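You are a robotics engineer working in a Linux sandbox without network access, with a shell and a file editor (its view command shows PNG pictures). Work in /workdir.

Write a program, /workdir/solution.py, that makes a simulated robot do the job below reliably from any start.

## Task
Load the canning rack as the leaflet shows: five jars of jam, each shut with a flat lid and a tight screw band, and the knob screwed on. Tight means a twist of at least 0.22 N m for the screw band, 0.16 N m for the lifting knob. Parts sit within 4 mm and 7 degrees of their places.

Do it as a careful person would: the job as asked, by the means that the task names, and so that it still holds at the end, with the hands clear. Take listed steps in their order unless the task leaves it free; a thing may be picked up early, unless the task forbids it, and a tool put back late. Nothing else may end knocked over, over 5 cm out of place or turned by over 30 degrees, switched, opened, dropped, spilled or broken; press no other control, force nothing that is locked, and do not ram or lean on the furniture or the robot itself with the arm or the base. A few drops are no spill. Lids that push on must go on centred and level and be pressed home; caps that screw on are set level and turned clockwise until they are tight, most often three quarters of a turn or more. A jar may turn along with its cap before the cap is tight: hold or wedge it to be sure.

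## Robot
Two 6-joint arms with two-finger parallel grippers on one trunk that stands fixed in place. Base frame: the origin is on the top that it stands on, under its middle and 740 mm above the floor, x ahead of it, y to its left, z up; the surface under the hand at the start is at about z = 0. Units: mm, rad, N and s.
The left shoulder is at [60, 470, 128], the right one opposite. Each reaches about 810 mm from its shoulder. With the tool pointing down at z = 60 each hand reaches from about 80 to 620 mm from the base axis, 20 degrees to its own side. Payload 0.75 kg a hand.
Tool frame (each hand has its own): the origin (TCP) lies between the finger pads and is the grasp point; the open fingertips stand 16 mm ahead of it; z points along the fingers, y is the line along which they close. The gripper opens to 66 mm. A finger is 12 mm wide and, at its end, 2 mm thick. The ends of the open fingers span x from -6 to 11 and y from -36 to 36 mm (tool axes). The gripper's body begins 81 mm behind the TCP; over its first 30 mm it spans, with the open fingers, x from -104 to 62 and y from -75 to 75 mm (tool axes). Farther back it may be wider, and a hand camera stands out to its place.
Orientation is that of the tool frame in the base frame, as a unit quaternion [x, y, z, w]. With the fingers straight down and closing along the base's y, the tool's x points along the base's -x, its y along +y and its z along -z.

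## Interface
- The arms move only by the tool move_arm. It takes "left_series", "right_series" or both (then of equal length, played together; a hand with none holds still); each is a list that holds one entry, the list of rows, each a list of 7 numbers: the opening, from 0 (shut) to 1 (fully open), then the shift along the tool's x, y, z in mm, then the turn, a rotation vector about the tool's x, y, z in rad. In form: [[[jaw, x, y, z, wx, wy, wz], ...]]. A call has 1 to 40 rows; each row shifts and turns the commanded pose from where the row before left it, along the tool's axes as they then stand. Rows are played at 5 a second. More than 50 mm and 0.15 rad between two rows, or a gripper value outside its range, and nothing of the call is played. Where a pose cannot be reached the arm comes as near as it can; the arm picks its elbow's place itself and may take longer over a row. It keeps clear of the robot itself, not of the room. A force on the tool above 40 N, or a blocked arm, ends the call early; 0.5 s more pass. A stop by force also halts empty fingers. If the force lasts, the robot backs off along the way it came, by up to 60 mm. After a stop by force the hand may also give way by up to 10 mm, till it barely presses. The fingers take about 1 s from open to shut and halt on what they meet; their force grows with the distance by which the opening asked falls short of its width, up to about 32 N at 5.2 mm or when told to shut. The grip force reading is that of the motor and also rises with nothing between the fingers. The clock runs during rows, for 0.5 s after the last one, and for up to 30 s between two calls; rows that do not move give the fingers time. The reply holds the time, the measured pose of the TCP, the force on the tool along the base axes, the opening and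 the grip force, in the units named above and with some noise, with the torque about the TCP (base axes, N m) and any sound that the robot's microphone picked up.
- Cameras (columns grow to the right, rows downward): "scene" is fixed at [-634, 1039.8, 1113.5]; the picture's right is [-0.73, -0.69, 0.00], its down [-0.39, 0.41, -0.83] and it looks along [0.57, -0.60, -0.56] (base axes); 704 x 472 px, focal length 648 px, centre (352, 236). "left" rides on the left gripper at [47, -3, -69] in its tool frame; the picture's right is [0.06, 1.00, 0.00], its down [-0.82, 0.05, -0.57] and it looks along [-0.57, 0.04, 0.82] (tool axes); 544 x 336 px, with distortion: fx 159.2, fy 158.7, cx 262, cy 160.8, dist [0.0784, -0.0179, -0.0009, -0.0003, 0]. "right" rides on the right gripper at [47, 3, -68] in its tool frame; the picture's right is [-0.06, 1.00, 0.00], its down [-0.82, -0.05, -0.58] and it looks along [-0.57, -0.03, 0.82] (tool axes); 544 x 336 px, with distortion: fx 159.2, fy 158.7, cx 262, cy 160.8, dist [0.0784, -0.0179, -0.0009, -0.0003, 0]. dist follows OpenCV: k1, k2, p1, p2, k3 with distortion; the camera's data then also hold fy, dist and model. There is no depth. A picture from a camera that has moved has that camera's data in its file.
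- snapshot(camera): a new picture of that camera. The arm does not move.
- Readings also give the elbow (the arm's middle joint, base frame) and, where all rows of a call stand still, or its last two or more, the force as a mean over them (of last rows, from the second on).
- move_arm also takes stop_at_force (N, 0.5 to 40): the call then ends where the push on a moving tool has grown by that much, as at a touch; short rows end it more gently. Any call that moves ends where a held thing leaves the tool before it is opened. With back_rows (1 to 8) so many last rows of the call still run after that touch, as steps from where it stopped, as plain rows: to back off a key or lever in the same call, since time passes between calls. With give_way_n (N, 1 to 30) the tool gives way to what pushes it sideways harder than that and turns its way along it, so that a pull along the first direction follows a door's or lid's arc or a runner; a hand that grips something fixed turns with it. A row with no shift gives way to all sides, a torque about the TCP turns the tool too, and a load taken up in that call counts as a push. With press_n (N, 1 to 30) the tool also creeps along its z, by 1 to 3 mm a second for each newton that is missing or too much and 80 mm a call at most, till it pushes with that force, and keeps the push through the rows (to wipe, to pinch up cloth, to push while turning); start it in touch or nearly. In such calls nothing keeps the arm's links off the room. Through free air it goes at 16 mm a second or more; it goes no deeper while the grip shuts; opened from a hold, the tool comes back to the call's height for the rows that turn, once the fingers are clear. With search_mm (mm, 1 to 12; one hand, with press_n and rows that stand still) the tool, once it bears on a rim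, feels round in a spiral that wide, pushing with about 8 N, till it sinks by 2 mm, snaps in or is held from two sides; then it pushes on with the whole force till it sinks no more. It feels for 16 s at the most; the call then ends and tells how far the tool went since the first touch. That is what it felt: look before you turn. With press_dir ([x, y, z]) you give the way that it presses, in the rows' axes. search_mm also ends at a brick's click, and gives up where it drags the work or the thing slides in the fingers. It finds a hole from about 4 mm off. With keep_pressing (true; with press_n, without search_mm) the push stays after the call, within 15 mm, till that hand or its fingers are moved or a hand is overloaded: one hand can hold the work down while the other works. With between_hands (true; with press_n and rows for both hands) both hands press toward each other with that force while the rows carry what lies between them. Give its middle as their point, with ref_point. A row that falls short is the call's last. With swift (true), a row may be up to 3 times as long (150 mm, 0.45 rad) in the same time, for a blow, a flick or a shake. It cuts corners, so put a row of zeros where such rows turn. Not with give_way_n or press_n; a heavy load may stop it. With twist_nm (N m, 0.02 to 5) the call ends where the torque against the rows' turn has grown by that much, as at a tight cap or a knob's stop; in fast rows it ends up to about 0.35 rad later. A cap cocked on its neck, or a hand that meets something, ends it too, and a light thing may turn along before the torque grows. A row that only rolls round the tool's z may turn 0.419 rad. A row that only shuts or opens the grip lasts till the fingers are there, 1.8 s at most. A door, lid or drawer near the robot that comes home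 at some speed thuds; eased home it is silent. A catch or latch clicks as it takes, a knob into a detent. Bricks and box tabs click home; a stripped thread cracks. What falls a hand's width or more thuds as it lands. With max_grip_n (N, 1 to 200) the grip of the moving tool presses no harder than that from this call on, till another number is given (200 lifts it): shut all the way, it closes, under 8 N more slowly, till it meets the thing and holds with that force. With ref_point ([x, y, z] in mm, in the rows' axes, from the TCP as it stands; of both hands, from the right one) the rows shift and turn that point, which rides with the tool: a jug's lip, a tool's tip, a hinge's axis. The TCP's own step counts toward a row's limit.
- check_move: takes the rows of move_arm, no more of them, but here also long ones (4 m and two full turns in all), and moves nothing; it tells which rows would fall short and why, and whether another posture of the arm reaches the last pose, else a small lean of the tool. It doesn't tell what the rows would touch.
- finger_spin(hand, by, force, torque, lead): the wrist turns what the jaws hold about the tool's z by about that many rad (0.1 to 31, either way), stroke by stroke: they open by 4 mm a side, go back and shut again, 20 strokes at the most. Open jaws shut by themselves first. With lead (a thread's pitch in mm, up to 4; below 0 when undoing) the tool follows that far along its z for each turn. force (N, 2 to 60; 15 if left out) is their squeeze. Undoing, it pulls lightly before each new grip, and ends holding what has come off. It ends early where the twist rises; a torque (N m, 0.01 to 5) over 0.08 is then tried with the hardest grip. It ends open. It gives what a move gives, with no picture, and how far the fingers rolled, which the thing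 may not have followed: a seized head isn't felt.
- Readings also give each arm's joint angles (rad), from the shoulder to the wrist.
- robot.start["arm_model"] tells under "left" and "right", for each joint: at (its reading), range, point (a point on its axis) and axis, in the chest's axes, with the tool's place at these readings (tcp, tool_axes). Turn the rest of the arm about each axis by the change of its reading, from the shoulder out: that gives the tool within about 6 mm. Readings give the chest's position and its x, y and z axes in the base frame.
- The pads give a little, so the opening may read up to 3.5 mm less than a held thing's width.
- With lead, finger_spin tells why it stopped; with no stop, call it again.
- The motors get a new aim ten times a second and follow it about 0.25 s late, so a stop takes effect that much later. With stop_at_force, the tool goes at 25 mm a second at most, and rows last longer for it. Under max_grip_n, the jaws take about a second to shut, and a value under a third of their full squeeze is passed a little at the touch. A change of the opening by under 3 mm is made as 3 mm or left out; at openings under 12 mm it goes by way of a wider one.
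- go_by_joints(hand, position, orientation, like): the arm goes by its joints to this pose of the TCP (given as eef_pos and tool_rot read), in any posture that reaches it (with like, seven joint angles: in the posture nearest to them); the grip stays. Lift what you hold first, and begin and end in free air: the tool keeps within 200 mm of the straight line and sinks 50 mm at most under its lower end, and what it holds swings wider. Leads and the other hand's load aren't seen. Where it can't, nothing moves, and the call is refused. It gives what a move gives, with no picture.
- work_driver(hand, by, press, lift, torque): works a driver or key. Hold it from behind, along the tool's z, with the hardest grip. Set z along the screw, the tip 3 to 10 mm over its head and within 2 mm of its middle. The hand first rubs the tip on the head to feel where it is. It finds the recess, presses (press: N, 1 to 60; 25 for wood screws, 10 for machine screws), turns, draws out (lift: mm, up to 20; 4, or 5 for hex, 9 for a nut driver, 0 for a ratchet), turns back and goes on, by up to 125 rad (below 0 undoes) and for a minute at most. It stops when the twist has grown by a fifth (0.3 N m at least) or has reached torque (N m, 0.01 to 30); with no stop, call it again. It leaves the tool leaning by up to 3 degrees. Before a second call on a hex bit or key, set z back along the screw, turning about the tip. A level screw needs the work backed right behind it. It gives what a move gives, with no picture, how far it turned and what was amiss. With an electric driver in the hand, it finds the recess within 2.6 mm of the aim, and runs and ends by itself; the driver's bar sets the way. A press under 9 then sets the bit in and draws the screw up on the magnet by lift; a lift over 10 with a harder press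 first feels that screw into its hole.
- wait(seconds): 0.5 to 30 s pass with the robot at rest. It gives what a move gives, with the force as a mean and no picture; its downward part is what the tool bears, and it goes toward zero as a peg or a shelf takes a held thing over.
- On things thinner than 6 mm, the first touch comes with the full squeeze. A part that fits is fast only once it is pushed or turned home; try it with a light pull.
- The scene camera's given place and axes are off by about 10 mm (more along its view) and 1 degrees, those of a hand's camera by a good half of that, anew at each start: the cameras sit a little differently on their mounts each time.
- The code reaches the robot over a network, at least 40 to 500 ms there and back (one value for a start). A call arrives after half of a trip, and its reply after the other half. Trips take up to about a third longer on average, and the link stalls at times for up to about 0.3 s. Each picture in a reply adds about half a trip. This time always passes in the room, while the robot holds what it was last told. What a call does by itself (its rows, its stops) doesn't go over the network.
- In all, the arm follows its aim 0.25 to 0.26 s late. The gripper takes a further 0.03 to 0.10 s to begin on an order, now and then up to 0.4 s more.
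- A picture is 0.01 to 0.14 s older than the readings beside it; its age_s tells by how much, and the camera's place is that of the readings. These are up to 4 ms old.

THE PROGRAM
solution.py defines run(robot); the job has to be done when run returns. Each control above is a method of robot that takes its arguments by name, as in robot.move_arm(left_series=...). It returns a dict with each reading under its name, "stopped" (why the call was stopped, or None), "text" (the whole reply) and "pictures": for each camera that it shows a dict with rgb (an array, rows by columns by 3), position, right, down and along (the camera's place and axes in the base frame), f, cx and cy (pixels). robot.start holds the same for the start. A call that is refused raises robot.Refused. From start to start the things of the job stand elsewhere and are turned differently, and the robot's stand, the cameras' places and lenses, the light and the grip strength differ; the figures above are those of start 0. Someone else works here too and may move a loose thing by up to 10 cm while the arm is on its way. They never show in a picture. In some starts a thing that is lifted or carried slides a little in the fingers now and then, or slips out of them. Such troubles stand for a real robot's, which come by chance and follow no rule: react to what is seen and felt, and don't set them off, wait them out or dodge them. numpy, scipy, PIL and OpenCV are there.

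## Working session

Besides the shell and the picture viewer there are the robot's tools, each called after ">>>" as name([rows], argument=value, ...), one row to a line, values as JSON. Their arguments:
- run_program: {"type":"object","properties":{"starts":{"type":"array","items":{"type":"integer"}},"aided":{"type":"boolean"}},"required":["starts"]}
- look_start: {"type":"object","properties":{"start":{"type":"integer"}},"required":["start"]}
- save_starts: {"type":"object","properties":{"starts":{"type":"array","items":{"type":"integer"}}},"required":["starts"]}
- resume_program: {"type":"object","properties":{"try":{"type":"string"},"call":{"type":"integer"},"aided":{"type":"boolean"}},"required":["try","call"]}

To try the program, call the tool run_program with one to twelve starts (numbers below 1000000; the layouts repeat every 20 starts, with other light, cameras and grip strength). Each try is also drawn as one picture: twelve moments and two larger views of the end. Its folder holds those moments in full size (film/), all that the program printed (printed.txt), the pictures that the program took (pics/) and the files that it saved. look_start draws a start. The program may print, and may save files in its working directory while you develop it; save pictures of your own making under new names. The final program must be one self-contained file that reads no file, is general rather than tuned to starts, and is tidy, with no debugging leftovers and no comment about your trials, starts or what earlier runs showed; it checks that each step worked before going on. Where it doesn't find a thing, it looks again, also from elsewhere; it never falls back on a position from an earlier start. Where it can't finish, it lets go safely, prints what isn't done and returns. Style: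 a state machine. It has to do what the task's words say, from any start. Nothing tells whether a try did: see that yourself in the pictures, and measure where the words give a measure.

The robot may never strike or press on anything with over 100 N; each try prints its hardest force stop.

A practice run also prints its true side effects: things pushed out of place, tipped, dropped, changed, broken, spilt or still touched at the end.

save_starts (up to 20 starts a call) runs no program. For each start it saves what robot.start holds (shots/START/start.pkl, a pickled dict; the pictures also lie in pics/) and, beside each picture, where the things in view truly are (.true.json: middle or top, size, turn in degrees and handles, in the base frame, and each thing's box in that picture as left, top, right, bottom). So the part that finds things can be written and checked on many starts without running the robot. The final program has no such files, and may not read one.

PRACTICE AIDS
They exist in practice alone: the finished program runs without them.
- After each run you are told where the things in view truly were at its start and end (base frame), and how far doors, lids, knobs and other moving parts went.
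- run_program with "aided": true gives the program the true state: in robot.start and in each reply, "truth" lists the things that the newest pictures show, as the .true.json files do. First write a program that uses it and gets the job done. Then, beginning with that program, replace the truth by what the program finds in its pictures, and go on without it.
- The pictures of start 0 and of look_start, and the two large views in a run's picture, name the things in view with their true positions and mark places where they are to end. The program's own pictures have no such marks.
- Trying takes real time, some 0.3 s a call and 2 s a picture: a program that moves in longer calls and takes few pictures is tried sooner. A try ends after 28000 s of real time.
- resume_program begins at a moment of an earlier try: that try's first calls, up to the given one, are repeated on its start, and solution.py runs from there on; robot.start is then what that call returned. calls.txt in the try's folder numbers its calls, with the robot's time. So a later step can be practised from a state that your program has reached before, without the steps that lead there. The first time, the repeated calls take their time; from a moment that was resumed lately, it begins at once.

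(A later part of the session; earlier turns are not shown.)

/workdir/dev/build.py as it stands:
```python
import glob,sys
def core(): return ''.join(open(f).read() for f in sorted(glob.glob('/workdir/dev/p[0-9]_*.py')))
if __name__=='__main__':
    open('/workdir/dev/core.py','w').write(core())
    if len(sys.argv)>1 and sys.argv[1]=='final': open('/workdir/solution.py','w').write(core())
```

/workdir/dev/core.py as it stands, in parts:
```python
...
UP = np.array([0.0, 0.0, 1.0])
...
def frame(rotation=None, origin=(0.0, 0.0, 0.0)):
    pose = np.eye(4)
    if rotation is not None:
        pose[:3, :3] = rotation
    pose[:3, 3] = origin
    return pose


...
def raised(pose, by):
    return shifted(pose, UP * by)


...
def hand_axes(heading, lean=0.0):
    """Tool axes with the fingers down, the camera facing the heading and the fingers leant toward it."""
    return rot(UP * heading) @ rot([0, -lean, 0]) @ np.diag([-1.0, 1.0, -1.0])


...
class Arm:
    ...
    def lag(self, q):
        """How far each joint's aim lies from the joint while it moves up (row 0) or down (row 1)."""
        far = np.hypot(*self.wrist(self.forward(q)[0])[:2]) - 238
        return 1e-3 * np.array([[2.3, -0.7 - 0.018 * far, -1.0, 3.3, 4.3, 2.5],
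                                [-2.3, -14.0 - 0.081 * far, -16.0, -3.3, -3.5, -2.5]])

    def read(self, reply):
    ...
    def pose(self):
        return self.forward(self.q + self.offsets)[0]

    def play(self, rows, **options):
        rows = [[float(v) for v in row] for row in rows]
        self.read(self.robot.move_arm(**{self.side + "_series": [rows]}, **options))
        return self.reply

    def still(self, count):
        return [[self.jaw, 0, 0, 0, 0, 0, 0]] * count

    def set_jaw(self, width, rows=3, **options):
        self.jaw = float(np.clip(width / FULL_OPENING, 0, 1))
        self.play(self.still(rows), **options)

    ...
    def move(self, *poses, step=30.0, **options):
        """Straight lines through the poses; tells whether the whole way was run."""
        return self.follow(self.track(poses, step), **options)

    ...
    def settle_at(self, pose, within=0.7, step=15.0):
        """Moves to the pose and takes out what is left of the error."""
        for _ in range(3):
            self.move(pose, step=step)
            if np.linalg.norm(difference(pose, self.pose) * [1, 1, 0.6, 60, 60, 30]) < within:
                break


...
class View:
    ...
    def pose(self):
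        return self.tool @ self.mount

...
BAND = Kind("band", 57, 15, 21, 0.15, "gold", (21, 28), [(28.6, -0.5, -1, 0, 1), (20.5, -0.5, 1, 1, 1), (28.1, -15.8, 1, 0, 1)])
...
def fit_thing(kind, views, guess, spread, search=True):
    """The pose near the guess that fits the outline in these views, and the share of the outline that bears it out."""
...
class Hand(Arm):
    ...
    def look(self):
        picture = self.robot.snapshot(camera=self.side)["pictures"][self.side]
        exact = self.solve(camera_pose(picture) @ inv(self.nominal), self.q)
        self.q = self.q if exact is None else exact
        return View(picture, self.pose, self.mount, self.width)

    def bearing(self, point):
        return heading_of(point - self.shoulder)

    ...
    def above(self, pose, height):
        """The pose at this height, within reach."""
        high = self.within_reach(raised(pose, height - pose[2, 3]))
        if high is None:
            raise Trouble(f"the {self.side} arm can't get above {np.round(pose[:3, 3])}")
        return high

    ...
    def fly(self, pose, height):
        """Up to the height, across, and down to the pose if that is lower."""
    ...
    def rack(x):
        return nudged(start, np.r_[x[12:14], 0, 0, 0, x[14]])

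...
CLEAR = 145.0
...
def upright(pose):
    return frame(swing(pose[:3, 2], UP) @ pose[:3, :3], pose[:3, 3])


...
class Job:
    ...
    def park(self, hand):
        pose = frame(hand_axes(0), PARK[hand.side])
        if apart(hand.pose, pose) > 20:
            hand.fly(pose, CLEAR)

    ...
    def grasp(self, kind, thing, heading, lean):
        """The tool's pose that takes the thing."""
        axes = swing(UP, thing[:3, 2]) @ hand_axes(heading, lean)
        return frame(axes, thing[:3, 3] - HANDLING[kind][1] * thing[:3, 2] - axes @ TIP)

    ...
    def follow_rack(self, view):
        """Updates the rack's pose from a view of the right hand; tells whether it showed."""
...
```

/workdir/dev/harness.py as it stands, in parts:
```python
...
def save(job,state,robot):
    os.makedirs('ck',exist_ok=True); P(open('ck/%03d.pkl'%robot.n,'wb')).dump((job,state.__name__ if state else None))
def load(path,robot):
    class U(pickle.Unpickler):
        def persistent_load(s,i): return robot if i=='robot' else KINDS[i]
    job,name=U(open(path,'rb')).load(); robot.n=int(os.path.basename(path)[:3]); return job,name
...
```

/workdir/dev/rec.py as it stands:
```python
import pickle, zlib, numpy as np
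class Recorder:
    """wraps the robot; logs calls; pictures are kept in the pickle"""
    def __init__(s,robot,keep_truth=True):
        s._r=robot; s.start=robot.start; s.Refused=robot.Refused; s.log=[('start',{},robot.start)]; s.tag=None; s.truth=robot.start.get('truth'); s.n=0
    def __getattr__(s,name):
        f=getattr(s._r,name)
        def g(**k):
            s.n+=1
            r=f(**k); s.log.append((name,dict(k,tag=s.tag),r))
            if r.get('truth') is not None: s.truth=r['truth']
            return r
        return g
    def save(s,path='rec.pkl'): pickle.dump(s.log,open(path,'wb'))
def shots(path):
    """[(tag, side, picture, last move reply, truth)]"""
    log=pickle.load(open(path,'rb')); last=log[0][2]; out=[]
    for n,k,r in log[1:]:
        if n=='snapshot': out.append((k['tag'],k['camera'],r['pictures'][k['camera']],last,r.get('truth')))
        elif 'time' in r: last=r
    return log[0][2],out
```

View /workdir/runs/008_start3/film.png

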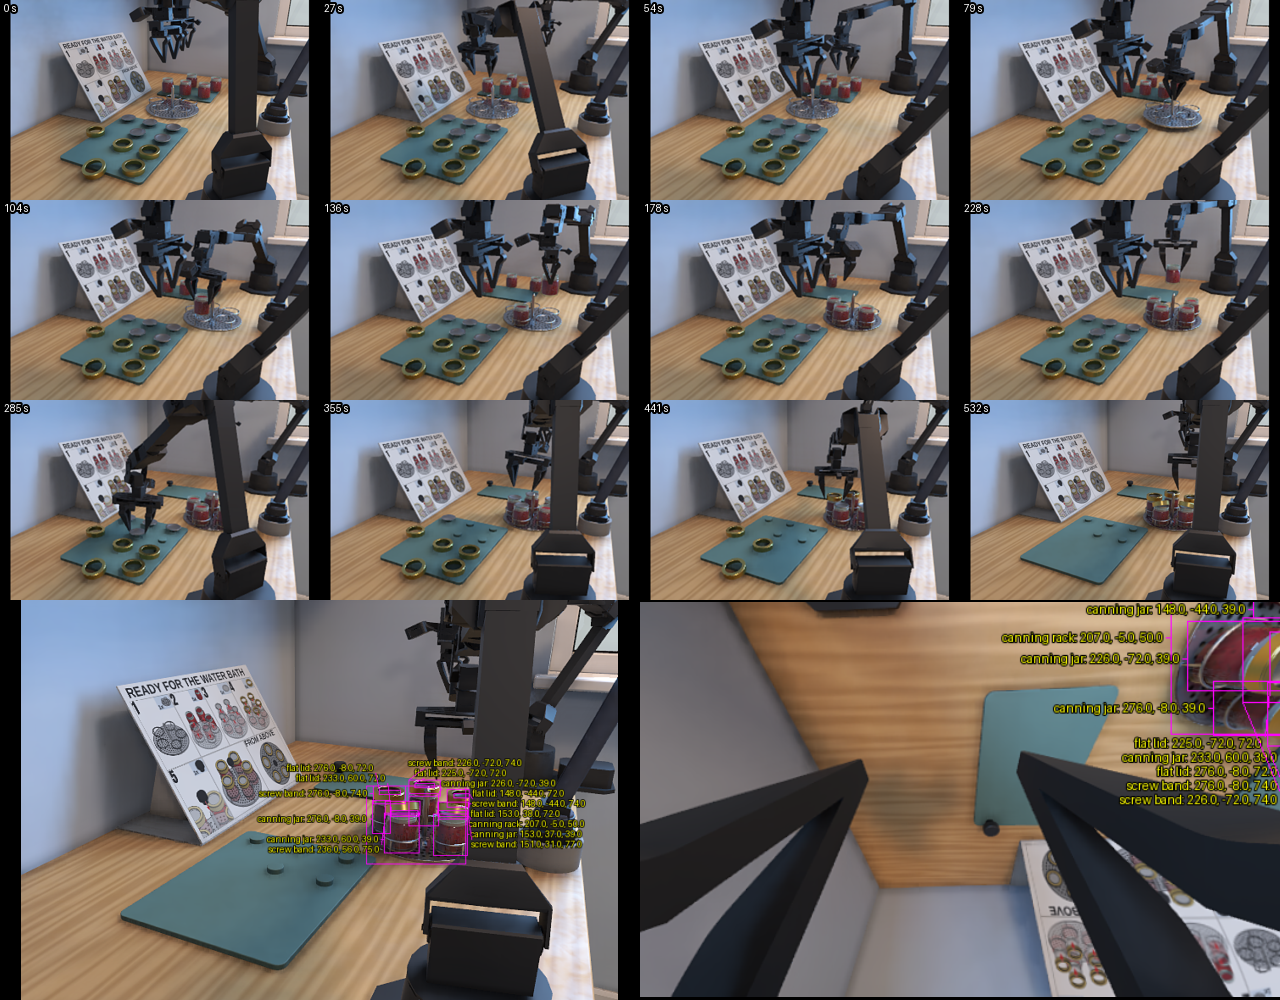

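```bash
cd /workdir/runs/008_start3; ls; ls ck; tail -60 printed.txt; sed -n 1,10p calls.txt; cat ../../dev/lagfit.py
```

```text
calls.txt
ck
film
film.png
pics
printed.txt
rec.pkl
solution.py
000.pkl
012.pkl
034.pkl
055.pkl
057.pkl
064.pkl
076.pkl
078.pkl
088.pkl
099.pkl
101.pkl
108.pkl
120.pkl
122.pkl
129.pkl
141.pkl
143.pkl
150.pkl
160.pkl
161.pkl
165.pkl
172.pkl
183.pkl
185.pkl
194.pkl
205.pkl
207.pkl
216.pkl
227.pkl
229.pkl
236.pkl
247.pkl
249.pkl
256.pkl
266.pkl
268.pkl
275.pkl
286.pkl
288.pkl
297.pkl
308.pkl
310.pkl
317.pkl
326.pkl
328.pkl
338.pkl
349.pkl
351.pkl
360.pkl
371.pkl
  rim [0. 0. 0. 0. 0. 0.] 0.0
  over [-0.75  0.34 -0.36 -0.    0.01 -0.  ]
  down [ 0.12 -1.01 10.1  -0.02 -0.    0.  ] [ 0.94 -2.8  12.27]
  placed [ 1.87 -0.12  9.69  0.02 -0.    0.  ] 0.88
[286] plan band t=411
[286] find band t=411
[288] pick band t=416
  near band [298.9 316.6  23.2] [ 0.03 -0.02  1.  ] 0.99 0
  at [ 0.3  -1.39  0.79 -0.    0.    0.  ]
  width 55.9
  held [3.  0.  5.4] [-0.02 -0.01 -1.  ] 0.95 was [3.9 0.  5.6] [ 0. -0. -1.]
[297] place band t=427
  held [ 2.7 -0.1  6.2] [ 0.01  0.01 -1.  ] 0.6 was [3.  0.  5.4] [-0.02 -0.01 -1.  ]
  rim [0. 0. 0. 0. 0. 0.] 0.0
  over [-0.57 -0.88 -0.06 -0.    0.    0.  ]
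  down [ 1.53  0.06  3.11 -0.01  0.    0.  ] [ 3.59 -8.86 12.73]
  placed [ 0.99  0.48  7.87 -0.04 -0.01  0.  ] 0.9
[308] plan band t=442
[308] find band t=442
[310] pick band t=446
  near band [381.3 313.   23.4] [ 0.02 -0.03  1.  ] 1.0 0
  at [ 0.38  0.6  -0.25  0.    0.    0.  ]
  width 56.1
  held [2.9 0.  4.1] [-0.01 -0.   -1.  ] 1.0 was [3.3 0.  3.8] [-0.   -0.01 -1.  ]
[317] place band t=455
  held [3.  0.3 4.3] [-0.02  0.01 -1.  ] 0.81 was [2.9 0.  4.1] [-0.01 -0.   -1.  ]
  rim [0. 0. 0. 0. 0. 0.] 0.0
  over [ 0.39 -0.05  0.37  0.    0.   -0.  ]
  down [ 1.85 -0.61  4.14 -0.   -0.   -0.  ] [ 0.89 -3.73 10.93]
  placed [ 1.17 -0.12  9.58 -0.01 -0.01 -0.  ] 0.78
[326] plan band t=469
[326] find band t=469
[328] pick band t=473
  near band [387.1 441.2  21.6] [0.05 0.26 0.97] 0.92 0
  near band [387.5 441.7  21.8] [0.03 0.23 0.97] 0.91 0
  at [ 0.77 -0.29  0.12 -0.   -0.    0.  ]
  width 56.1
  held [ 1.9 -0.2  5.9] [-0.02 -0.03 -1.  ] 0.86 was [4.  0.  6.4] [-0.    0.01 -1.  ]
[338] place band t=485
  held [ 2.1 -0.1  6.5] [ 0.   -0.01 -1.  ] 0.62 was [ 1.9 -0.2  5.9] [-0.02 -0.03 -1.  ]
  rim [0. 0. 0. 0. 0. 0.] 0.0
  over [-1.74 -0.05 -0.97  0.    0.    0.  ]
  down [ 0.27 -2.72  6.66 -0.01 -0.    0.  ] [-0.18 -0.83 10.89]
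  placed [ 4.33 -5.61  8.31  0.16  0.1  -0.  ] 0.43
[349] plan band t=501
[349] find band t=501
[351] pick band t=505
  near band [501.7 274.7  22.7] [ 0.03 -0.03  1.  ] 0.93 0
  near band [501.7 274.6  22.3] [ 0.01 -0.02  1.  ] 0.84 0
  at [ 0.49 -0.36 -0.48 -0.   -0.    0.  ]
  width 55.9
  held [1.5 0.2 3. ] [-0.    0.02 -1.  ] 0.89 was [1.7 0.  3.3] [ 0.01  0.   -1.  ]
[360] place band t=515
  held [1.6 0.3 2.9] [-0.01 -0.   -1.  ] 0.76 was [1.5 0.2 3. ] [-0.    0.02 -1.  ]
  rim [0. 0. 0. 0. 0. 0.] 0.0
  over [-1.14 -0.27 -0.29 -0.    0.   -0.  ]
  down [ 0.01 -2.62 12.62 -0.03 -0.01  0.  ] [-0.84 -1.67 20.9 ]
  placed [ 0.03 -7.2   8.48  0.11 -0.05  0.  ] 0.37
[371] plan band t=531
[371] end
1 0.1 s snapshot
2 1.8 s move_arm
3 1.9 s snapshot
4 3.6 s move_arm
5 3.8 s snapshot
6 6.0 s move_arm
7 6.1 s snapshot
8 7.8 s move_arm
9 7.9 s snapshot
10 9.4 s move_arm
import sys; sys.path.insert(0,'/workdir/dev')
from data import *
def series(path,h):
    log=pickle.load(open(path,'rb')); a=Arm(Fake(log[0][2]),h); cmd=a.forward(a.aim)[0]; qc=a.aim.copy(); out=[]; way=np.zeros(6)
    for n,k,r in log[1:]:
        if n=='go_by_joints' and k['hand']==h:
            cmd=frame(Rotation.from_quat(k['orientation']).as_matrix(),k['position']); a.read(r); qc=a.solve(cmd,a.q)
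        if n!='move_arm' or h+'_series' not in k: continue
        q0=a.q.copy(); c0=qc.copy()
        for row in k[h+'_series'][0]:
            cmd=cmd@frame(rot(row[4:]),row[1:4]); q2=a.solve(cmd,qc); way=np.where(np.abs(q2-qc)>3e-4,np.sign(q2-qc),way); qc=q2
        a.read(r); P,J=a.forward(a.q); J=a.forward(qc)[1]; c=cmd[:3,3]
        M=np.eye(6); M[:3,3:]=-np.array([[0,-c[2],c[1]],[c[2],0,-c[0]],[-c[1],c[0],0]])
        out.append(dict(q=a.q.copy(),dq=a.q-q0,e=qc-a.q,G=np.linalg.solve(J,M),way=way.copy(),w=a.width,tag=k['tag'],z=P[2,3],far=np.hypot(*a.wrist(P)[:2]),still=not np.any(k[h+'_series'][0][-1][1:]),Jz=J[2],f=a.force,
           fore=np.hypot(*(P[:2,3]-200*P[:2,2]-np.array(r[h+'_elbow'])[:2]))))
    return out
def feats(s,j):
    x=(s['far']-400)/200 if j<2 else (s['fore']-270)/50; w=s['way'][j]
    return [1,w,x*(j in(1,2)),x*w*(j in(1,2)),(s['w']<56 and s['tag'] in('pick','place') and s['jar'])*s['Jz'][j]/400*(j in(1,2,4))]
if __name__=='__main__':
  W=1600;im=np.full((900,W,3),255,'u1')
  for hi,h in enumerate(('left','right')):
    S=[s for s in series(sys.argv[1],h) if s['still'] and s['tag']!='fetch_rack']
    for s in S: s['jar']=h=='right'
    A=[];b=[];ix=[]
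    for i,s in enumerate(S):
        for j in range(6):
            if abs(s['dq'][j])>3e-3 and np.sign(s['dq'][j])==s['way'][j]:
                r=np.zeros(36); r[:6]=-s['G'][j]; r[6+5*j:11+5*j]=feats(s,j); A.append(r); b.append(s['e'][j]); ix.append((i,j))
    A=np.array(A);b=np.array(b);w=np.ones(len(b))
    for it in range(10): x=np.linalg.solve((A.T*w)@A+1e-9*np.eye(36),(A.T*w)@b); r=b-A@x; w=1/(1+(r/1e-3)**2)
    print(h,x[:3],x[3:6]*1e3); print(x[6:].reshape(6,5)*1e3); ix=np.array(ix); print('mad',[round(float(np.median(abs(r[ix[:,1]==j]))*1e3),2) for j in range(6)])
    for j in range(6):
        ox,oy=(j%3)*530+10,(hi*2+j//3)*225+112; cv2.line(im,(ox,oy),(ox+500,oy),(200,200,200)); cv2.putText(im,'%s j%d'%(h,j),(ox,oy-90),0,.5,(0,0,0))
        sc=4.5 if j in(1,2) else 12; E=[(s['e']+s['G']@x[:6])[j]*1e3 for s in S]; mid=-12*(j in(1,2)); [cv2.line(im,(ox,int(oy-sc*t)),(ox+6,int(oy-sc*t)),(0,0,0)) for t in range(-30,31,5) if abs(t*sc)<110]
        for s,e in zip(S,E):
            if abs(s['dq'][j])<1e-3: continue
            small=abs(s['dq'][j])<.01; col=(0,0,255) if s['way'][j]>0 else (255,0,0); p=(int(ox+(s['far']-100)),int(oy-sc*(e-mid)))
            cv2.circle(im,p,3,col,1 if small else -1)
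            if s['w']<60: cv2.circle(im,p,5,(0,160,0),1)
  cv2.imwrite('/workdir/v/a.png',im)
```

```bash
cd /workdir; python3 dev/build.py; cat > solution.py <<'EOF'
import sys; sys.path.insert(0,'/workdir/dev')
from harness import *
def tr(robot,near):
    for t in robot.truth or []:
        m=np.array(t.get('middle',t.get('top',[0,0,0])))
        if np.linalg.norm(m[:2]-near[:2])<25 or 'rack' in t['name']: print('   ',{k:v for k,v in t.items() if k not in('box','size')})
def run(robot):
    robot=Recorder(robot); job,name=load('/workdir/runs/008_start3/ck/371.pkl',robot)
    try:
        h=job.right; job.park(job.left); job.kind=BAND; job.lean=0
        s=max(job.slots,key=lambda s:job.rim(s,h)[0,3])
        rim=job.rim(s,h); top=raised(rim,9.5); hd=h.bearing(top[:3,3])
        h.jaw=1.0; h.fly(h.above(job.grasp(BAND,top,hd,0),CLEAR),CLEAR); v=h.look(); tr(robot,top[:3,3])
        print(job.follow_rack(v),job.rack[:3,3])
        p,q=fit_thing(BAND,[v],top,[2.5,2.5,2.5,.05,.05]); print(p[:3,3],p[:3,2],q,top[:3,3])
        g=job.grasp(BAND,upright(p),hd,0); h.move(raised(g,20),g,step=[25,8]); h.settle_at(g)
        for i in range(3):
            r=robot.finger_spin(hand='right',by=4,force=30,torque=0.35,lead=3); h.read(r); print(r['text']); print(h.pose[:3,3]-g[:3,3])
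            v=h.look(); tr(robot,top[:3,3])
    except Exception: traceback.print_exc(file=sys.stdout)
    robot.save()
EOF
```

```text
(no output)
```

>>> resume_program(try="008_start3", call=371, aided=true)

```text
start 3: the program ran to its end; ended at 610 s after 13 calls; force stops 0; side effects: none; picture: runs/009_start3/film.png
truly, at the start (base frame, mm): canning rack middle [371.0, -35.0, 50.0], turned -93.0 degrees; canning jar middle [286.0, -203.0, 41.0], turned 88.0 degrees; flat lid middle [297.0, 154.0, 19.0], turned 87.0 degrees; canning jar middle [372.0, -206.0, 41.0], turned 88.0 degrees; flat lid middle [381.0, 149.0, 19.0], turned 87.0 degrees; canning jar middle [458.0, -209.0, 41.0], turned 88.0 degrees; flat lid middle [465.0, 145.0, 19.0], turned 87.0 degrees; canning jar middle [260.0, -317.0, 41.0], turned 20.0 degrees; flat lid middle [301.0, 235.0, 19.0], turned 87.0 degrees; canning jar middle [381.0, -333.0, 41.0], turned 56.0 degrees; flat lid middle [385.0, 231.0, 19.0], turned 87.0 degrees; screw band middle [305.0, 317.0, 16.0], turned 87.0 degrees; screw band middle [389.0, 313.0, 16.0], turned 87.0 degrees; screw band middle [510.0, 274.0, 16.0], turned -118.0 degrees; screw band middle [310.0, 399.0, 16.0], turned 87.0 degrees; screw band middle [396.0, 439.0, 14.0], turned 66.0 degrees
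truly, at the end (base frame, mm): canning rack middle [207.0, -3.0, 50.0], turned -92.0 degrees; canning jar middle [233.0, 62.0, 39.0], turned 123.0 degrees; flat lid middle [149.0, -43.0, 72.0], turned 61.0 degrees; canning jar middle [153.0, 38.0, 39.0], turned -37.0 degrees; flat lid middle [233.0, 62.0, 72.0], turned 68.0 degrees; canning jar middle [149.0, -43.0, 39.0], turned 77.0 degrees; flat lid middle [153.0, 38.0, 72.0], turned 94.0 degrees; canning jar middle [275.0, -5.0, 39.0], turned 18.0 degrees; flat lid middle [227.0, -70.0, 72.0], turned 58.0 degrees; canning jar middle [227.0, -70.0, 39.0], turned -97.0 degrees; flat lid middle [275.0, -5.0, 72.0], turned 5.0 degrees; screw band middle [275.0, -5.0, 73.0], turned -121.0 degrees; screw band middle [149.0, -43.0, 74.0], turned 102.0 degrees; screw band middle [151.0, 32.0, 75.0], turned -128.0 degrees; screw band middle [227.0, -70.0, 74.0], turned 53.0 degrees; screw band middle [236.0, 58.0, 75.0], turned 76.0 degrees
-0.14, -0.01]
right_width: 66.0
right_finger_force: 0.1
right_joint angles: [1.134, 0.569, 0.0, 1.164, 0.012, 1.363, 1.819]
right_elbow: [149.9, -278.0, 349.1]
chest position: [-0.0, 0.0, 128.0]
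chest axes: [[1.0, 0.0, 0.0], [0.0, 1.0, 0.0], [0.0, 0.0, 1.0]]
stopped: the force on the tool changed by as much as was asked; the commanded pose is now the measured one
fingers rolled: 3.019
strokes: 4
[ 0.02  0.76 13.97]
    {'name': 'canning rack', 'centre': [207.0, -3.0, 50.0], 'yaw': -92.0, 'tilt': 0, 'foot_top_z': [0.0, 100.0]}
time: 606.9
left_eef_pos: [245.8, 381.0, 232.2]
left_tool_rot: [-0.032, 0.999, 0.011, 0.024]
left_contact_force: [0.3, -0.8, -0.1]
left_mean force: [0.42, -0.52, 0.01]
left_moment: [-0.03, 0.01, 0.0]
left_width: 66.0
left_finger_force: 0.0
left_joint angles: [0.489, -0.529, 0.0, 2.051, -0.042, 1.59, 0.55]
left_elbow: [-28.2, 517.1, 416.9]
right_eef_pos: [276.7, 0.0, 102.0]
right_tool_rot: [0.337, 0.941, 0.023, -0.003]
right_contact_force: [2.2, 4.3, 3.1]
right_mean force: [2.01, 4.31, 2.52]
right_moment: [-0.22, 0.04, 0.01]
right_width: 0.0
right_finger_force: 22.5
right_joint angles: [1.134, 0.569, 0.0, 1.159, 0.012, 1.367, 1.819]
right_elbow: [149.9, -278.0, 349.1]
chest position: [-0.0, 0.0, 128.0]
chest axes: [[1.0, 0.0, 0.0], [0.0, 1.0, 0.0], [0.0, 0.0, 1.0]]
fingers rolled: 0.0
strokes: 0
stopped: the jaws are shut, and hold nothing
[ 0.02  0.96 14.96]
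    {'name': 'canning rack', 'centre': [207.0, -3.0, 50.0], 'yaw': -92.0, 'tilt': 0, 'foot_top_z': [0.0, 100.0]}
time: 609.4
left_eef_pos: [245.8, 381.1, 232.2]
left_tool_rot: [-0.032, 0.999, 0.011, 0.024]
left_contact_force: [0.6, 0.1, 0.6]
left_mean force: [0.42, -0.32, 0.03]
left_moment: [-0.02, -0.01, -0.03]
left_width: 66.0
left_finger_force: 0.1
left_joint angles: [0.489, -0.529, 0.0, 2.051, -0.042, 1.59, 0.55]
left_elbow: [-28.2, 517.1, 416.9]
right_eef_pos: [276.6, -0.2, 101.7]
right_tool_rot: [0.337, 0.941, 0.023, -0.003]
right_contact_force: [1.9, 2.9, 2.2]
right_mean force: [1.77, 3.57, 2.18]
right_moment: [-0.2, 0.05, 0.0]
right_width: 0.0
right_finger_force: 23.2
right_joint angles: [1.134, 0.569, 0.0, 1.161, 0.012, 1.367, 1.819]
right_elbow: [149.9, -278.0, 349.1]
chest position: [-0.0, 0.0, 128.0]
chest axes: [[1.0, 0.0, 0.0], [0.0, 1.0, 0.0], [0.0, 0.0, 1.0]]
fingers rolled: 0.0
strokes: 0
stopped: the jaws are shut, and hold nothing
[-0.08  0.76 14.66]
    {'name': 'canning rack', 'centre': [207.0, -3.0, 50.0], 'yaw': -92.0, 'tilt': 0, 'foot_top_z': [0.0, 100.0]}
```

```bash
cd /workdir/runs/009_start3; grep -v '^left_\|^chest' printed.txt | head -60; cat calls.txt | tail -14; python3 - <<'EOF'
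import pickle
log=pickle.load(open('rec.pkl','rb'))
for n,k,r in log:
    if n=='snapshot':
        for t in r['truth']: print(t)
        print()
EOF
```

```text
    {'name': 'canning rack', 'centre': [207.0, -5.0, 50.0], 'yaw': -93.0, 'tilt': 0, 'foot_top_z': [0.0, 100.0]}
True [201.89  -4.11   0.85]
[271.77  -6.97  80.52] [-0.01 -0.03  1.  ] 0.9404761904761905 [270.03 -10.35  81.19]
time: 603.7
right_eef_pos: [276.7, -0.2, 101.0]
right_tool_rot: [0.337, 0.941, 0.023, -0.004]
right_contact_force: [-5.2, -11.1, -2.5]
right_moment: [0.29, -0.14, -0.01]
right_width: 66.0
right_finger_force: 0.1
right_joint angles: [1.134, 0.569, 0.0, 1.164, 0.012, 1.363, 1.819]
right_elbow: [149.9, -278.0, 349.1]
stopped: the force on the tool changed by as much as was asked; the commanded pose is now the measured one
fingers rolled: 3.019
strokes: 4
[ 0.02  0.76 13.97]
    {'name': 'canning rack', 'centre': [207.0, -3.0, 50.0], 'yaw': -92.0, 'tilt': 0, 'foot_top_z': [0.0, 100.0]}
time: 606.9
right_eef_pos: [276.7, 0.0, 102.0]
right_tool_rot: [0.337, 0.941, 0.023, -0.003]
right_contact_force: [2.2, 4.3, 3.1]
right_mean force: [2.01, 4.31, 2.52]
right_moment: [-0.22, 0.04, 0.01]
right_width: 0.0
right_finger_force: 22.5
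right_joint angles: [1.134, 0.569, 0.0, 1.159, 0.012, 1.367, 1.819]
right_elbow: [149.9, -278.0, 349.1]
fingers rolled: 0.0
strokes: 0
stopped: the jaws are shut, and hold nothing
[ 0.02  0.96 14.96]
    {'name': 'canning rack', 'centre': [207.0, -3.0, 50.0], 'yaw': -92.0, 'tilt': 0, 'foot_top_z': [0.0, 100.0]}
time: 609.4
right_eef_pos: [276.6, -0.2, 101.7]
right_tool_rot: [0.337, 0.941, 0.023, -0.003]
right_contact_force: [1.9, 2.9, 2.2]
right_mean force: [1.77, 3.57, 2.18]
right_moment: [-0.2, 0.05, 0.0]
right_width: 0.0
right_finger_force: 23.2
right_joint angles: [1.134, 0.569, 0.0, 1.161, 0.012, 1.367, 1.819]
right_elbow: [149.9, -278.0, 349.1]
fingers rolled: 0.0
strokes: 0
stopped: the jaws are shut, and hold nothing
[-0.08  0.76 14.66]
    {'name': 'canning rack', 'centre': [207.0, -3.0, 50.0], 'yaw': -92.0, 'tilt': 0, 'foot_top_z': [0.0, 100.0]}
371 531.5 s snapshot
372 535.8 s move_arm
373 540.0 s move_arm
374 540.1 s snapshot
375 542.3 s move_arm
376 543.5 s move_arm
377 544.8 s move_arm
378 546.0 s move_arm
379 603.7 s finger_spin
380 603.9 s snapshot
381 606.9 s finger_spin
382 607.2 s snapshot
383 609.4 s finger_spin
384 609.5 s snapshot
{'name': 'canning rack', 'centre': [207.0, -5.0, 50.0], 'size': [208.0, 208.0, 100.0], 'yaw': -93.0, 'tilt': 0, 'foot_top_z': [0.0, 100.0]}
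{'name': 'canning jar', 'centre': [233.0, 60.0, 39.0], 'size': [55.0, 55.0, 66.0], 'yaw': 122.0, 'tilt': 0, 'foot_top_z': [6.0, 72.0]}
{'name': 'flat lid', 'centre': [148.0, -44.0, 72.0], 'size': [50.0, 50.0, 5.0], 'yaw': 61.0, 'tilt': 0, 'foot_top_z': [70.0, 75.0]}
{'name': 'canning jar', 'centre': [153.0, 37.0, 39.0], 'size': [55.0, 55.0, 66.0], 'yaw': -38.0, 'tilt': 0, 'foot_top_z': [6.0, 72.0]}
{'name': 'flat lid', 'centre': [233.0, 60.0, 72.0], 'size': [50.0, 50.0, 5.0], 'yaw': 67.0, 'tilt': 0, 'foot_top_z': [70.0, 75.0]}
{'name': 'canning jar', 'centre': [148.0, -44.0, 39.0], 'size': [55.0, 55.0, 66.0], 'yaw': 76.0, 'tilt': 0, 'foot_top_z': [6.0, 72.0]}
{'name': 'flat lid', 'centre': [153.0, 38.0, 72.0], 'size': [50.0, 50.0, 5.0], 'yaw': 94.0, 'tilt': 0, 'foot_top_z': [70.0, 75.0]}
{'name': 'canning jar', 'centre': [276.0, -8.0, 39.0], 'size': [55.0, 55.0, 66.0], 'yaw': 115.0, 'tilt': 0, 'foot_top_z': [6.0, 72.0]}
{'name': 'flat lid', 'centre': [225.0, -72.0, 72.0], 'size': [50.0, 50.0, 5.0], 'yaw': 57.0, 'tilt': 0, 'foot_top_z': [70.0, 75.0]}
{'name': 'canning jar', 'centre': [226.0, -72.0, 39.0], 'size': [55.0, 55.0, 66.0], 'yaw': -98.0, 'tilt': 0, 'foot_top_z': [6.0, 72.0]}
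{'name': 'flat lid', 'centre': [276.0, -8.0, 72.0], 'size': [50.0, 50.0, 5.0], 'yaw': 103.0, 'tilt': 0, 'foot_top_z': [70.0, 75.0]}
{'name': 'screw band', 'centre': [276.0, -8.0, 74.0], 'size': [57.0, 57.0, 15.0], 'yaw': 57.0, 'tilt': 0, 'foot_top_z': [67.0, 82.0]}
{'name': 'screw band', 'centre': [148.0, -44.0, 74.0], 'size': [57.0, 57.0, 15.0], 'yaw': 102.0, 'tilt': 0, 'foot_top_z': [67.0, 82.0]}
{'name': 'screw band', 'centre': [151.0, 31.0, 77.0], 'size': [57.0, 57.0, 15.0], 'yaw': -126.0, 'tilt': 23, 'foot_top_z': [55.0, 98.0]}
{'name': 'screw band', 'centre': [226.0, -72.0, 74.0], 'size': [57.0, 57.0, 15.0], 'yaw': 53.0, 'tilt': 0, 'foot_top_z': [67.0, 82.0]}
{'name': 'screw band', 'centre': [236.0, 56.0, 75.0], 'size': [57.0, 57.0, 15.0], 'yaw': 76.0, 'tilt': 28, 'foot_top_z': [50.0, 101.0]}

{'name': 'canning rack', 'centre': [207.0, -3.0, 50.0], 'size': [208.0, 208.0, 100.0], 'yaw': -92.0, 'tilt': 0, 'foot_top_z': [0.0, 100.0]}
{'name': 'canning jar', 'centre': [233.0, 62.0, 39.0], 'size': [55.0, 55.0, 66.0], 'yaw': 123.0, 'tilt': 0, 'foot_top_z': [6.0, 72.0]}
{'name': 'flat lid', 'centre': [149.0, -43.0, 72.0], 'size': [50.0, 50.0, 5.0], 'yaw': 61.0, 'tilt': 0, 'foot_top_z': [70.0, 75.0]}
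{'name': 'canning jar', 'centre': [153.0, 38.0, 39.0], 'size': [55.0, 55.0, 66.0], 'yaw': -37.0, 'tilt': 0, 'foot_top_z': [6.0, 72.0]}
{'name': 'flat lid', 'centre': [233.0, 62.0, 72.0], 'size': [50.0, 50.0, 5.0], 'yaw': 68.0, 'tilt': 0, 'foot_top_z': [70.0, 75.0]}
{'name': 'canning jar', 'centre': [149.0, -43.0, 39.0], 'size': [55.0, 55.0, 66.0], 'yaw': 77.0, 'tilt': 0, 'foot_top_z': [6.0, 72.0]}
{'name': 'flat lid', 'centre': [153.0, 38.0, 72.0], 'size': [50.0, 50.0, 5.0], 'yaw': 94.0, 'tilt': 0, 'foot_top_z': [70.0, 75.0]}
{'name': 'canning jar', 'centre': [275.0, -5.0, 39.0], 'size': [55.0, 55.0, 66.0], 'yaw': 18.0, 'tilt': 0, 'foot_top_z': [6.0, 72.0]}
{'name': 'flat lid', 'centre': [227.0, -70.0, 72.0], 'size': [50.0, 50.0, 5.0], 'yaw': 58.0, 'tilt': 0, 'foot_top_z': [70.0, 75.0]}
{'name': 'canning jar', 'centre': [227.0, -70.0, 39.0], 'size': [55.0, 55.0, 66.0], 'yaw': -97.0, 'tilt': 0, 'foot_top_z': [6.0, 72.0]}
{'name': 'flat lid', 'centre': [275.0, -5.0, 72.0], 'size': [50.0, 50.0, 5.0], 'yaw': 5.0, 'tilt': 0, 'foot_top_z': [70.0, 75.0]}
{'name': 'screw band', 'centre': [275.0, -5.0, 73.0], 'size': [57.0, 57.0, 15.0], 'yaw': -121.0, 'tilt': 0, 'foot_top_z': [66.0, 81.0]}
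{'name': 'screw band', 'centre': [149.0, -43.0, 74.0], 'size': [57.0, 57.0, 15.0], 'yaw': 102.0, 'tilt': 0, 'foot_top_z': [67.0, 82.0]}
{'name': 'screw band', 'centre': [151.0, 32.0, 75.0], 'size': [57.0, 57.0, 15.0], 'yaw': -128.0, 'tilt': 31, 'foot_top_z': [50.0, 100.0]}
{'name': 'screw band', 'centre': [227.0, -70.0, 74.0], 'size': [57.0, 57.0, 15.0], 'yaw': 53.0, 'tilt': 0, 'foot_top_z': [67.0, 82.0]}
{'name': 'screw band', 'centre': [236.0, 58.0, 75.0], 'size': [57.0, 57.0, 15.0], 'yaw': 76.0, 'tilt': 28, 'foot_top_z': [50.0, 101.0]}

{'name': 'canning rack', 'centre': [207.0, -3.0, 50.0], 'size': [208.0, 208.0, 100.0], 'yaw': -92.0, 'tilt': 0, 'foot_top_z': [0.0, 100.0]}
{'name': 'canning jar', 'centre': [233.0, 62.0, 39.0], 'size': [55.0, 55.0, 66.0], 'yaw': 123.0, 'tilt': 0, 'foot_top_z': [6.0, 72.0]}
{'name': 'flat lid', 'centre': [149.0, -43.0, 72.0], 'size': [50.0, 50.0, 5.0], 'yaw': 61.0, 'tilt': 0, 'foot_top_z': [70.0, 75.0]}
{'name': 'canning jar', 'centre': [153.0, 38.0, 39.0], 'size': [55.0, 55.0, 66.0], 'yaw': -37.0, 'tilt': 0, 'foot_top_z': [6.0, 72.0]}
{'name': 'flat lid', 'centre': [233.0, 62.0, 72.0], 'size': [50.0, 50.0, 5.0], 'yaw': 68.0, 'tilt': 0, 'foot_top_z': [70.0, 75.0]}
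{'name': 'canning jar', 'centre': [149.0, -43.0, 39.0], 'size': [55.0, 55.0, 66.0], 'yaw': 77.0, 'tilt': 0, 'foot_top_z': [6.0, 72.0]}
{'name': 'flat lid', 'centre': [153.0, 38.0, 72.0], 'size': [50.0, 50.0, 5.0], 'yaw': 94.0, 'tilt': 0, 'foot_top_z': [70.0, 75.0]}
{'name': 'canning jar', 'centre': [275.0, -5.0, 39.0], 'size': [55.0, 55.0, 66.0], 'yaw': 18.0, 'tilt': 0, 'foot_top_z': [6.0, 72.0]}
{'name': 'flat lid', 'centre': [227.0, -70.0, 72.0], 'size': [50.0, 50.0, 5.0], 'yaw': 58.0, 'tilt': 0, 'foot_top_z': [70.0, 75.0]}
{'name': 'canning jar', 'centre': [227.0, -70.0, 39.0], 'size': [55.0, 55.0, 66.0], 'yaw': -97.0, 'tilt': 0, 'foot_top_z': [6.0, 72.0]}
{'name': 'flat lid', 'centre': [275.0, -5.0, 72.0], 'size': [50.0, 50.0, 5.0], 'yaw': 5.0, 'tilt': 0, 'foot_top_z': [70.0, 75.0]}
{'name': 'screw band', 'centre': [275.0, -5.0, 73.0], 'size': [57.0, 57.0, 15.0], 'yaw': -121.0, 'tilt': 0, 'foot_top_z': [66.0, 81.0]}
{'name': 'screw band', 'centre': [149.0, -43.0, 74.0], 'size': [57.0, 57.0, 15.0], 'yaw': 102.0, 'tilt': 0, 'foot_top_z': [67.0, 82.0]}
{'name': 'screw band', 'centre': [151.0, 32.0, 75.0], 'size': [57.0, 57.0, 15.0], 'yaw': -128.0, 'tilt': 31, 'foot_top_z': [50.0, 100.0]}
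{'name': 'screw band', 'centre': [227.0, -70.0, 74.0], 'size': [57.0, 57.0, 15.0], 'yaw': 53.0, 'tilt': 0, 'foot_top_z': [67.0, 82.0]}
{'name': 'screw band', 'centre': [236.0, 58.0, 75.0], 'size': [57.0, 57.0, 15.0], 'yaw': 76.0, 'tilt': 28, 'foot_top_z': [50.0, 101.0]}

{'name': 'canning rack', 'centre': [207.0, -3.0, 50.0], 'size': [208.0, 208.0, 100.0], 'yaw': -92.0, 'tilt': 0, 'foot_top_z': [0.0, 100.0]}
{'name': 'canning jar', 'centre': [233.0, 62.0, 39.0], 'size': [55.0, 55.0, 66.0], 'yaw': 123.0, 'tilt': 0, 'foot_top_z': [6.0, 72.0]}
{'name': 'flat lid', 'centre': [149.0, -43.0, 72.0], 'size': [50.0, 50.0, 5.0], 'yaw': 61.0, 'tilt': 0, 'foot_top_z': [70.0, 75.0]}
{'name': 'canning jar', 'centre': [153.0, 38.0, 39.0], 'size': [55.0, 55.0, 66.0], 'yaw': -37.0, 'tilt': 0, 'foot_top_z': [6.0, 72.0]}
{'name': 'flat lid', 'centre': [233.0, 62.0, 72.0], 'size': [50.0, 50.0, 5.0], 'yaw': 68.0, 'tilt': 0, 'foot_top_z': [70.0, 75.0]}
{'name': 'canning jar', 'centre': [149.0, -43.0, 39.0], 'size': [55.0, 55.0, 66.0], 'yaw': 77.0, 'tilt': 0, 'foot_top_z': [6.0, 72.0]}
{'name': 'flat lid', 'centre': [153.0, 38.0, 72.0], 'size': [50.0, 50.0, 5.0], 'yaw': 94.0, 'tilt': 0, 'foot_top_z': [70.0, 75.0]}
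{'name': 'canning jar', 'centre': [275.0, -5.0, 39.0], 'size': [55.0, 55.0, 66.0], 'yaw': 18.0, 'tilt': 0, 'foot_top_z': [6.0, 72.0]}
{'name': 'flat lid', 'centre': [227.0, -70.0, 72.0], 'size': [50.0, 50.0, 5.0], 'yaw': 58.0, 'tilt': 0, 'foot_top_z': [70.0, 75.0]}
{'name': 'canning jar', 'centre': [227.0, -70.0, 39.0], 'size': [55.0, 55.0, 66.0], 'yaw': -97.0, 'tilt': 0, 'foot_top_z': [6.0, 72.0]}
{'name': 'flat lid', 'centre': [275.0, -5.0, 72.0], 'size': [50.0, 50.0, 5.0], 'yaw': 5.0, 'tilt': 0, 'foot_top_z': [70.0, 75.0]}
{'name': 'screw band', 'centre': [275.0, -5.0, 73.0], 'size': [57.0, 57.0, 15.0], 'yaw': -121.0, 'tilt': 0, 'foot_top_z': [66.0, 81.0]}
{'name': 'screw band', 'centre': [149.0, -43.0, 74.0], 'size': [57.0, 57.0, 15.0], 'yaw': 102.0, 'tilt': 0, 'foot_top_z': [67.0, 82.0]}
{'name': 'screw band', 'centre': [151.0, 32.0, 75.0], 'size': [57.0, 57.0, 15.0], 'yaw': -128.0, 'tilt': 31, 'foot_top_z': [50.0, 100.0]}
{'name': 'screw band', 'centre': [227.0, -70.0, 74.0], 'size': [57.0, 57.0, 15.0], 'yaw': 53.0, 'tilt': 0, 'foot_top_z': [67.0, 82.0]}
{'name': 'screw band', 'centre': [236.0, 58.0, 75.0], 'size': [57.0, 57.0, 15.0], 'yaw': 76.0, 'tilt': 28, 'foot_top_z': [50.0, 101.0]}
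```

View /workdir/runs/009_start3/film.png

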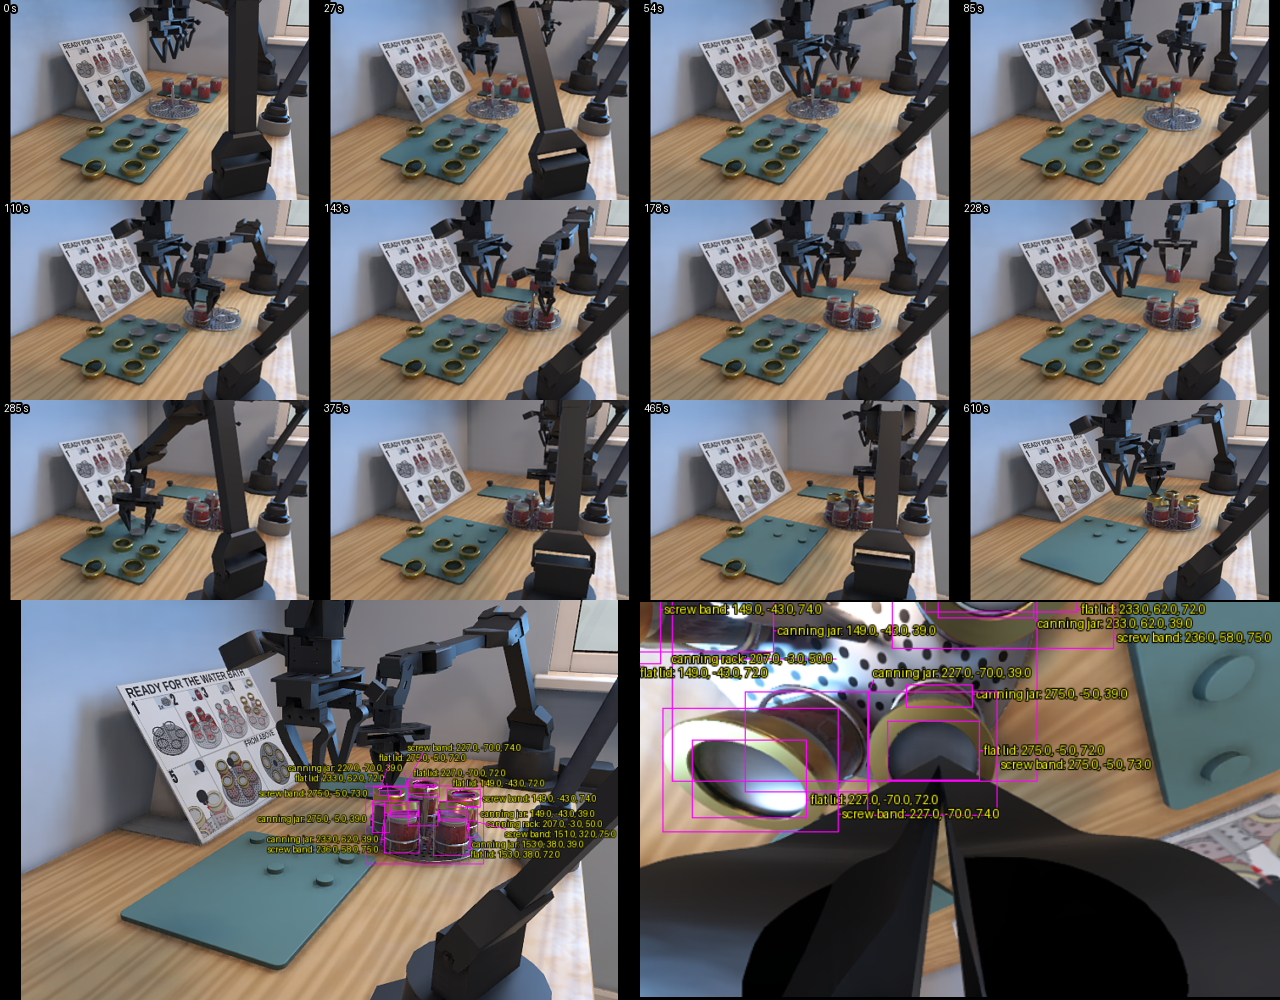

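```bash
cd /workdir
cat > solution.py <<'EOF'
import sys; sys.path.insert(0,'/workdir/dev')
from harness import *
def tr(robot,near):
    s=''
    for t in robot.truth or []:
        m=np.array(t['centre'])
        if np.linalg.norm(m[:2]-near[:2])<25 or 'rack' in t['name']: s+=' %s %s y%d t%d'%(t['name'][-4:],m.astype(int),t['yaw'],t['tilt'])
    return s
def run(robot):
    robot=Recorder(robot); job,name=load('/workdir/runs/008_start3/ck/371.pkl',robot)
    try:
      h=job.right; job.park(job.left); job.kind=BAND; job.lean=0; print(h.limits.T)
      for where,press in (((276,-8),25),((226,-72),12)):
        s=min(job.slots,key=lambda s:np.linalg.norm(job.rim(s,h)[:2,3]-where))
        rim=job.rim(s,h); top=raised(rim,9.5); hd=h.bearing(top[:3,3])+1.2
        h.jaw=1.0; h.fly(h.above(job.grasp(BAND,top,hd,0),CLEAR),CLEAR); v=h.look(); print(tr(robot,top[:3,3]))
        print(job.follow_rack(v),job.rack[:3,3])
        p,q=fit_thing(BAND,[v],top,[2.5,2.5,2.5,.05,.05]); print(p[:3,3],p[:3,2],q,top[:3,3])
        g=frame(hand_axes(hd),p[:3,3]+4*UP); h.move(raised(g,20),g,step=[25,8]); h.settle_at(g)
        h.set_jaw(0,max_grip_n=200); print('w',h.width,h.reply['right_finger_force'],h.force,h.q[5])
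        r=h.play(h.still(5),press_n=press); print(r['stopped'],h.force,h.pose[:3,3]-g[:3,3]); 
        for i in range(9):
            q0=h.q[5]; r=h.play([[0,0,0,0,0,0,.1]]*3+h.still(2),press_n=press); h.look()
            print(i,'%.3f'%(h.q[5]-q0),r['stopped'],h.force,r['right_moment'],h.pose[:3,3]-g[:3,3],h.width,tr(robot,top[:3,3]))
        print(r['text'])
        h.set_jaw(66); h.aim=h.q+h.lag(h.q).mean(0); print(h.pose[:3,3]-g[:3,3]); 
        h.play([[1,0,0,-20,0,0,0]]*4); h.aim=h.q+h.lag(h.q)[0]
    except Exception: traceback.print_exc(file=sys.stdout)
    robot.save()
EOF
```

```text
(no output)
```

>>> resume_program(try="008_start3", call=371, aided=true)

```text
start 3: the program ran to its end; ended at 606 s after 57 calls; force stops 0; side effects: none; picture: runs/010_start3/film.png
truly, at the start (base frame, mm): canning rack middle [371.0, -35.0, 50.0], turned -93.0 degrees; canning jar middle [286.0, -203.0, 41.0], turned 88.0 degrees; flat lid middle [297.0, 154.0, 19.0], turned 87.0 degrees; canning jar middle [372.0, -206.0, 41.0], turned 88.0 degrees; flat lid middle [381.0, 149.0, 19.0], turned 87.0 degrees; canning jar middle [458.0, -209.0, 41.0], turned 88.0 degrees; flat lid middle [465.0, 145.0, 19.0], turned 87.0 degrees; canning jar middle [260.0, -317.0, 41.0], turned 20.0 degrees; flat lid middle [301.0, 235.0, 19.0], turned 87.0 degrees; canning jar middle [381.0, -333.0, 41.0], turned 56.0 degrees; flat lid middle [385.0, 231.0, 19.0], turned 87.0 degrees; screw band middle [305.0, 317.0, 16.0], turned 87.0 degrees; screw band middle [389.0, 313.0, 16.0], turned 87.0 degrees; screw band middle [510.0, 274.0, 16.0], turned -118.0 degrees; screw band middle [310.0, 399.0, 16.0], turned 87.0 degrees; screw band middle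 [396.0, 439.0, 14.0], turned 66.0 degrees
truly, at the end (base frame, mm): canning rack middle [208.0, -1.0, 50.0], turned -92.0 degrees; canning jar middle [233.0, 64.0, 39.0], turned 123.0 degrees; flat lid middle [150.0, -41.0, 72.0], turned 62.0 degrees; canning jar middle [154.0, 40.0, 39.0], turned -37.0 degrees; flat lid middle [233.0, 64.0, 72.0], turned 68.0 degrees; canning jar middle [151.0, -41.0, 39.0], turned 77.0 degrees; flat lid middle [153.0, 40.0, 72.0], turned 95.0 degrees; canning jar middle [276.0, -5.0, 39.0], turned 107.0 degrees; flat lid middle [226.0, -67.0, 72.0], turned 57.0 degrees; canning jar middle [226.0, -68.0, 39.0], turned -98.0 degrees; flat lid middle [277.0, -5.0, 72.0], turned 95.0 degrees; screw band middle [276.0, -5.0, 73.0], turned -98.0 degrees; screw band middle [151.0, -41.0, 74.0], turned 103.0 degrees; screw band middle [152.0, 33.0, 75.0], turned -128.0 degrees; screw band middle [226.0, -68.0, 73.0], turned -97.0 degrees; screw band middle [236.0, 59.0, 75.0], turned 77.0 degrees
0.12] [-0.44  1.88 -1.92] 54.9  rack [208  -1  50] y-92 t0  lid [227 -68  72] y58 t0  jar [227 -68  39] y-96 t0 band [227 -68  74] y38 t0
1 0.301 None [ 0.62 -0.1  13.53] [0.0, 0.16, 0.06] [ 0.25  2.08 -2.21] 54.9  rack [208  -1  50] y-92 t0  lid [227 -68  72] y58 t0  jar [227 -68  39] y-96 t0 band [227 -68  74] y21 t0
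2 0.299 None [ 2.39  4.32 15.52] [-0.39, 0.19, 0.05] [ 0.82  2.61 -2.42] 54.9  rack [208  -1  50] y-92 t0  lid [227 -68  72] y58 t0  jar [227 -67  39] y-96 t0 band [227 -67  74] y4 t0
3 0.303 None [ 1.33  1.05 16.04] [-0.44, 0.24, 0.03] [ 1.38  2.18 -2.67] 54.9  rack [208  -1  50] y-92 t0  lid [227 -68  72] y58 t0  jar [227 -67  39] y-96 t0 band [227 -67  73] y-13 t0
4 0.301 None [ 0.85 -0.88 14.6 ] [-0.48, 0.23, 0.01] [ 2.06  1.99 -2.79] 54.9  rack [208  -1  50] y-92 t0  lid [227 -67  72] y58 t0  jar [227 -67  39] y-97 t0 band [227 -67  73] y-30 t0
5 0.288 None [ 0.76  0.36 15.01] [-0.72, -0.2, 0.08] [ 2.73  1.51 -3.18] 54.9  rack [208  -1  50] y-92 t0  lid [227 -67  72] y57 t0  jar [227 -67  39] y-97 t0 band [227 -67  73] y-47 t0
6 0.300 None [ 0.96  0.59 15.82] [-0.72, -0.15, 0.08] [ 2.77  1.1  -3.24] 54.9  rack [208  -1  50] y-92 t0  lid [227 -67  72] y57 t0  jar [227 -67  39] y-98 t0 band [227 -67  73] y-64 t0
7 0.298 None [-0.14 -2.41 15.38] [-0.68, -0.11, 0.08] [ 2.87  1.   -3.6 ] 54.8  rack [208  -1  50] y-92 t0  lid [227 -67  72] y56 t0  jar [227 -66  39] y-98 t0 band [227 -67  73] y-81 t0
8 0.302 None [-0.17 -3.57 14.27] [-0.41, -0.13, 0.09] [ 2.55  0.65 -4.14] 54.8  rack [208  -1  50] y-92 t0  lid [227 -66  72] y56 t0  jar [227 -66  39] y-99 t0 band [227 -66  72] y-98 t0
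time: 602.5
left_eef_pos: [245.8, 381.2, 232.0]
left_tool_rot: [-0.032, 0.999, 0.011, 0.023]
left_contact_force: [0.6, -0.6, 0.5]
left_mean force: [0.65, -0.21, 0.04]
left_moment: [-0.01, 0.01, 0.0]
left_width: 66.0
left_finger_force: 0.0
left_joint angles: [0.487, -0.527, 0.0, 2.051, -0.042, 1.59, 0.548]
left_elbow: [-27.9, 517.0, 417.0]
right_eef_pos: [226.5, -63.4, 84.1]
right_tool_rot: [0.153, 0.988, 0.017, 0.007]
right_contact_force: [-0.6, -4.4, 14.1]
right_mean force: [-0.17, -3.57, 14.27]
right_moment: [-0.41, -0.13, 0.09]
right_width: 54.8
right_finger_force: 32.6
right_joint angles: [1.185, 0.326, 0.0, 1.616, -0.007, 1.162, 1.494]
right_elbow: [118.1, -328.1, 392.8]
right joints allow a turn about the tool's z of: [1.396, -4.538]
chest position: [-0.0, 0.0, 128.0]
chest axes: [[1.0, 0.0, 0.0001], [0.0, 1.0, 0.0], [-0.0001, 0.0, 1.0]]
[ 2.94  1.16 -3.73]
```

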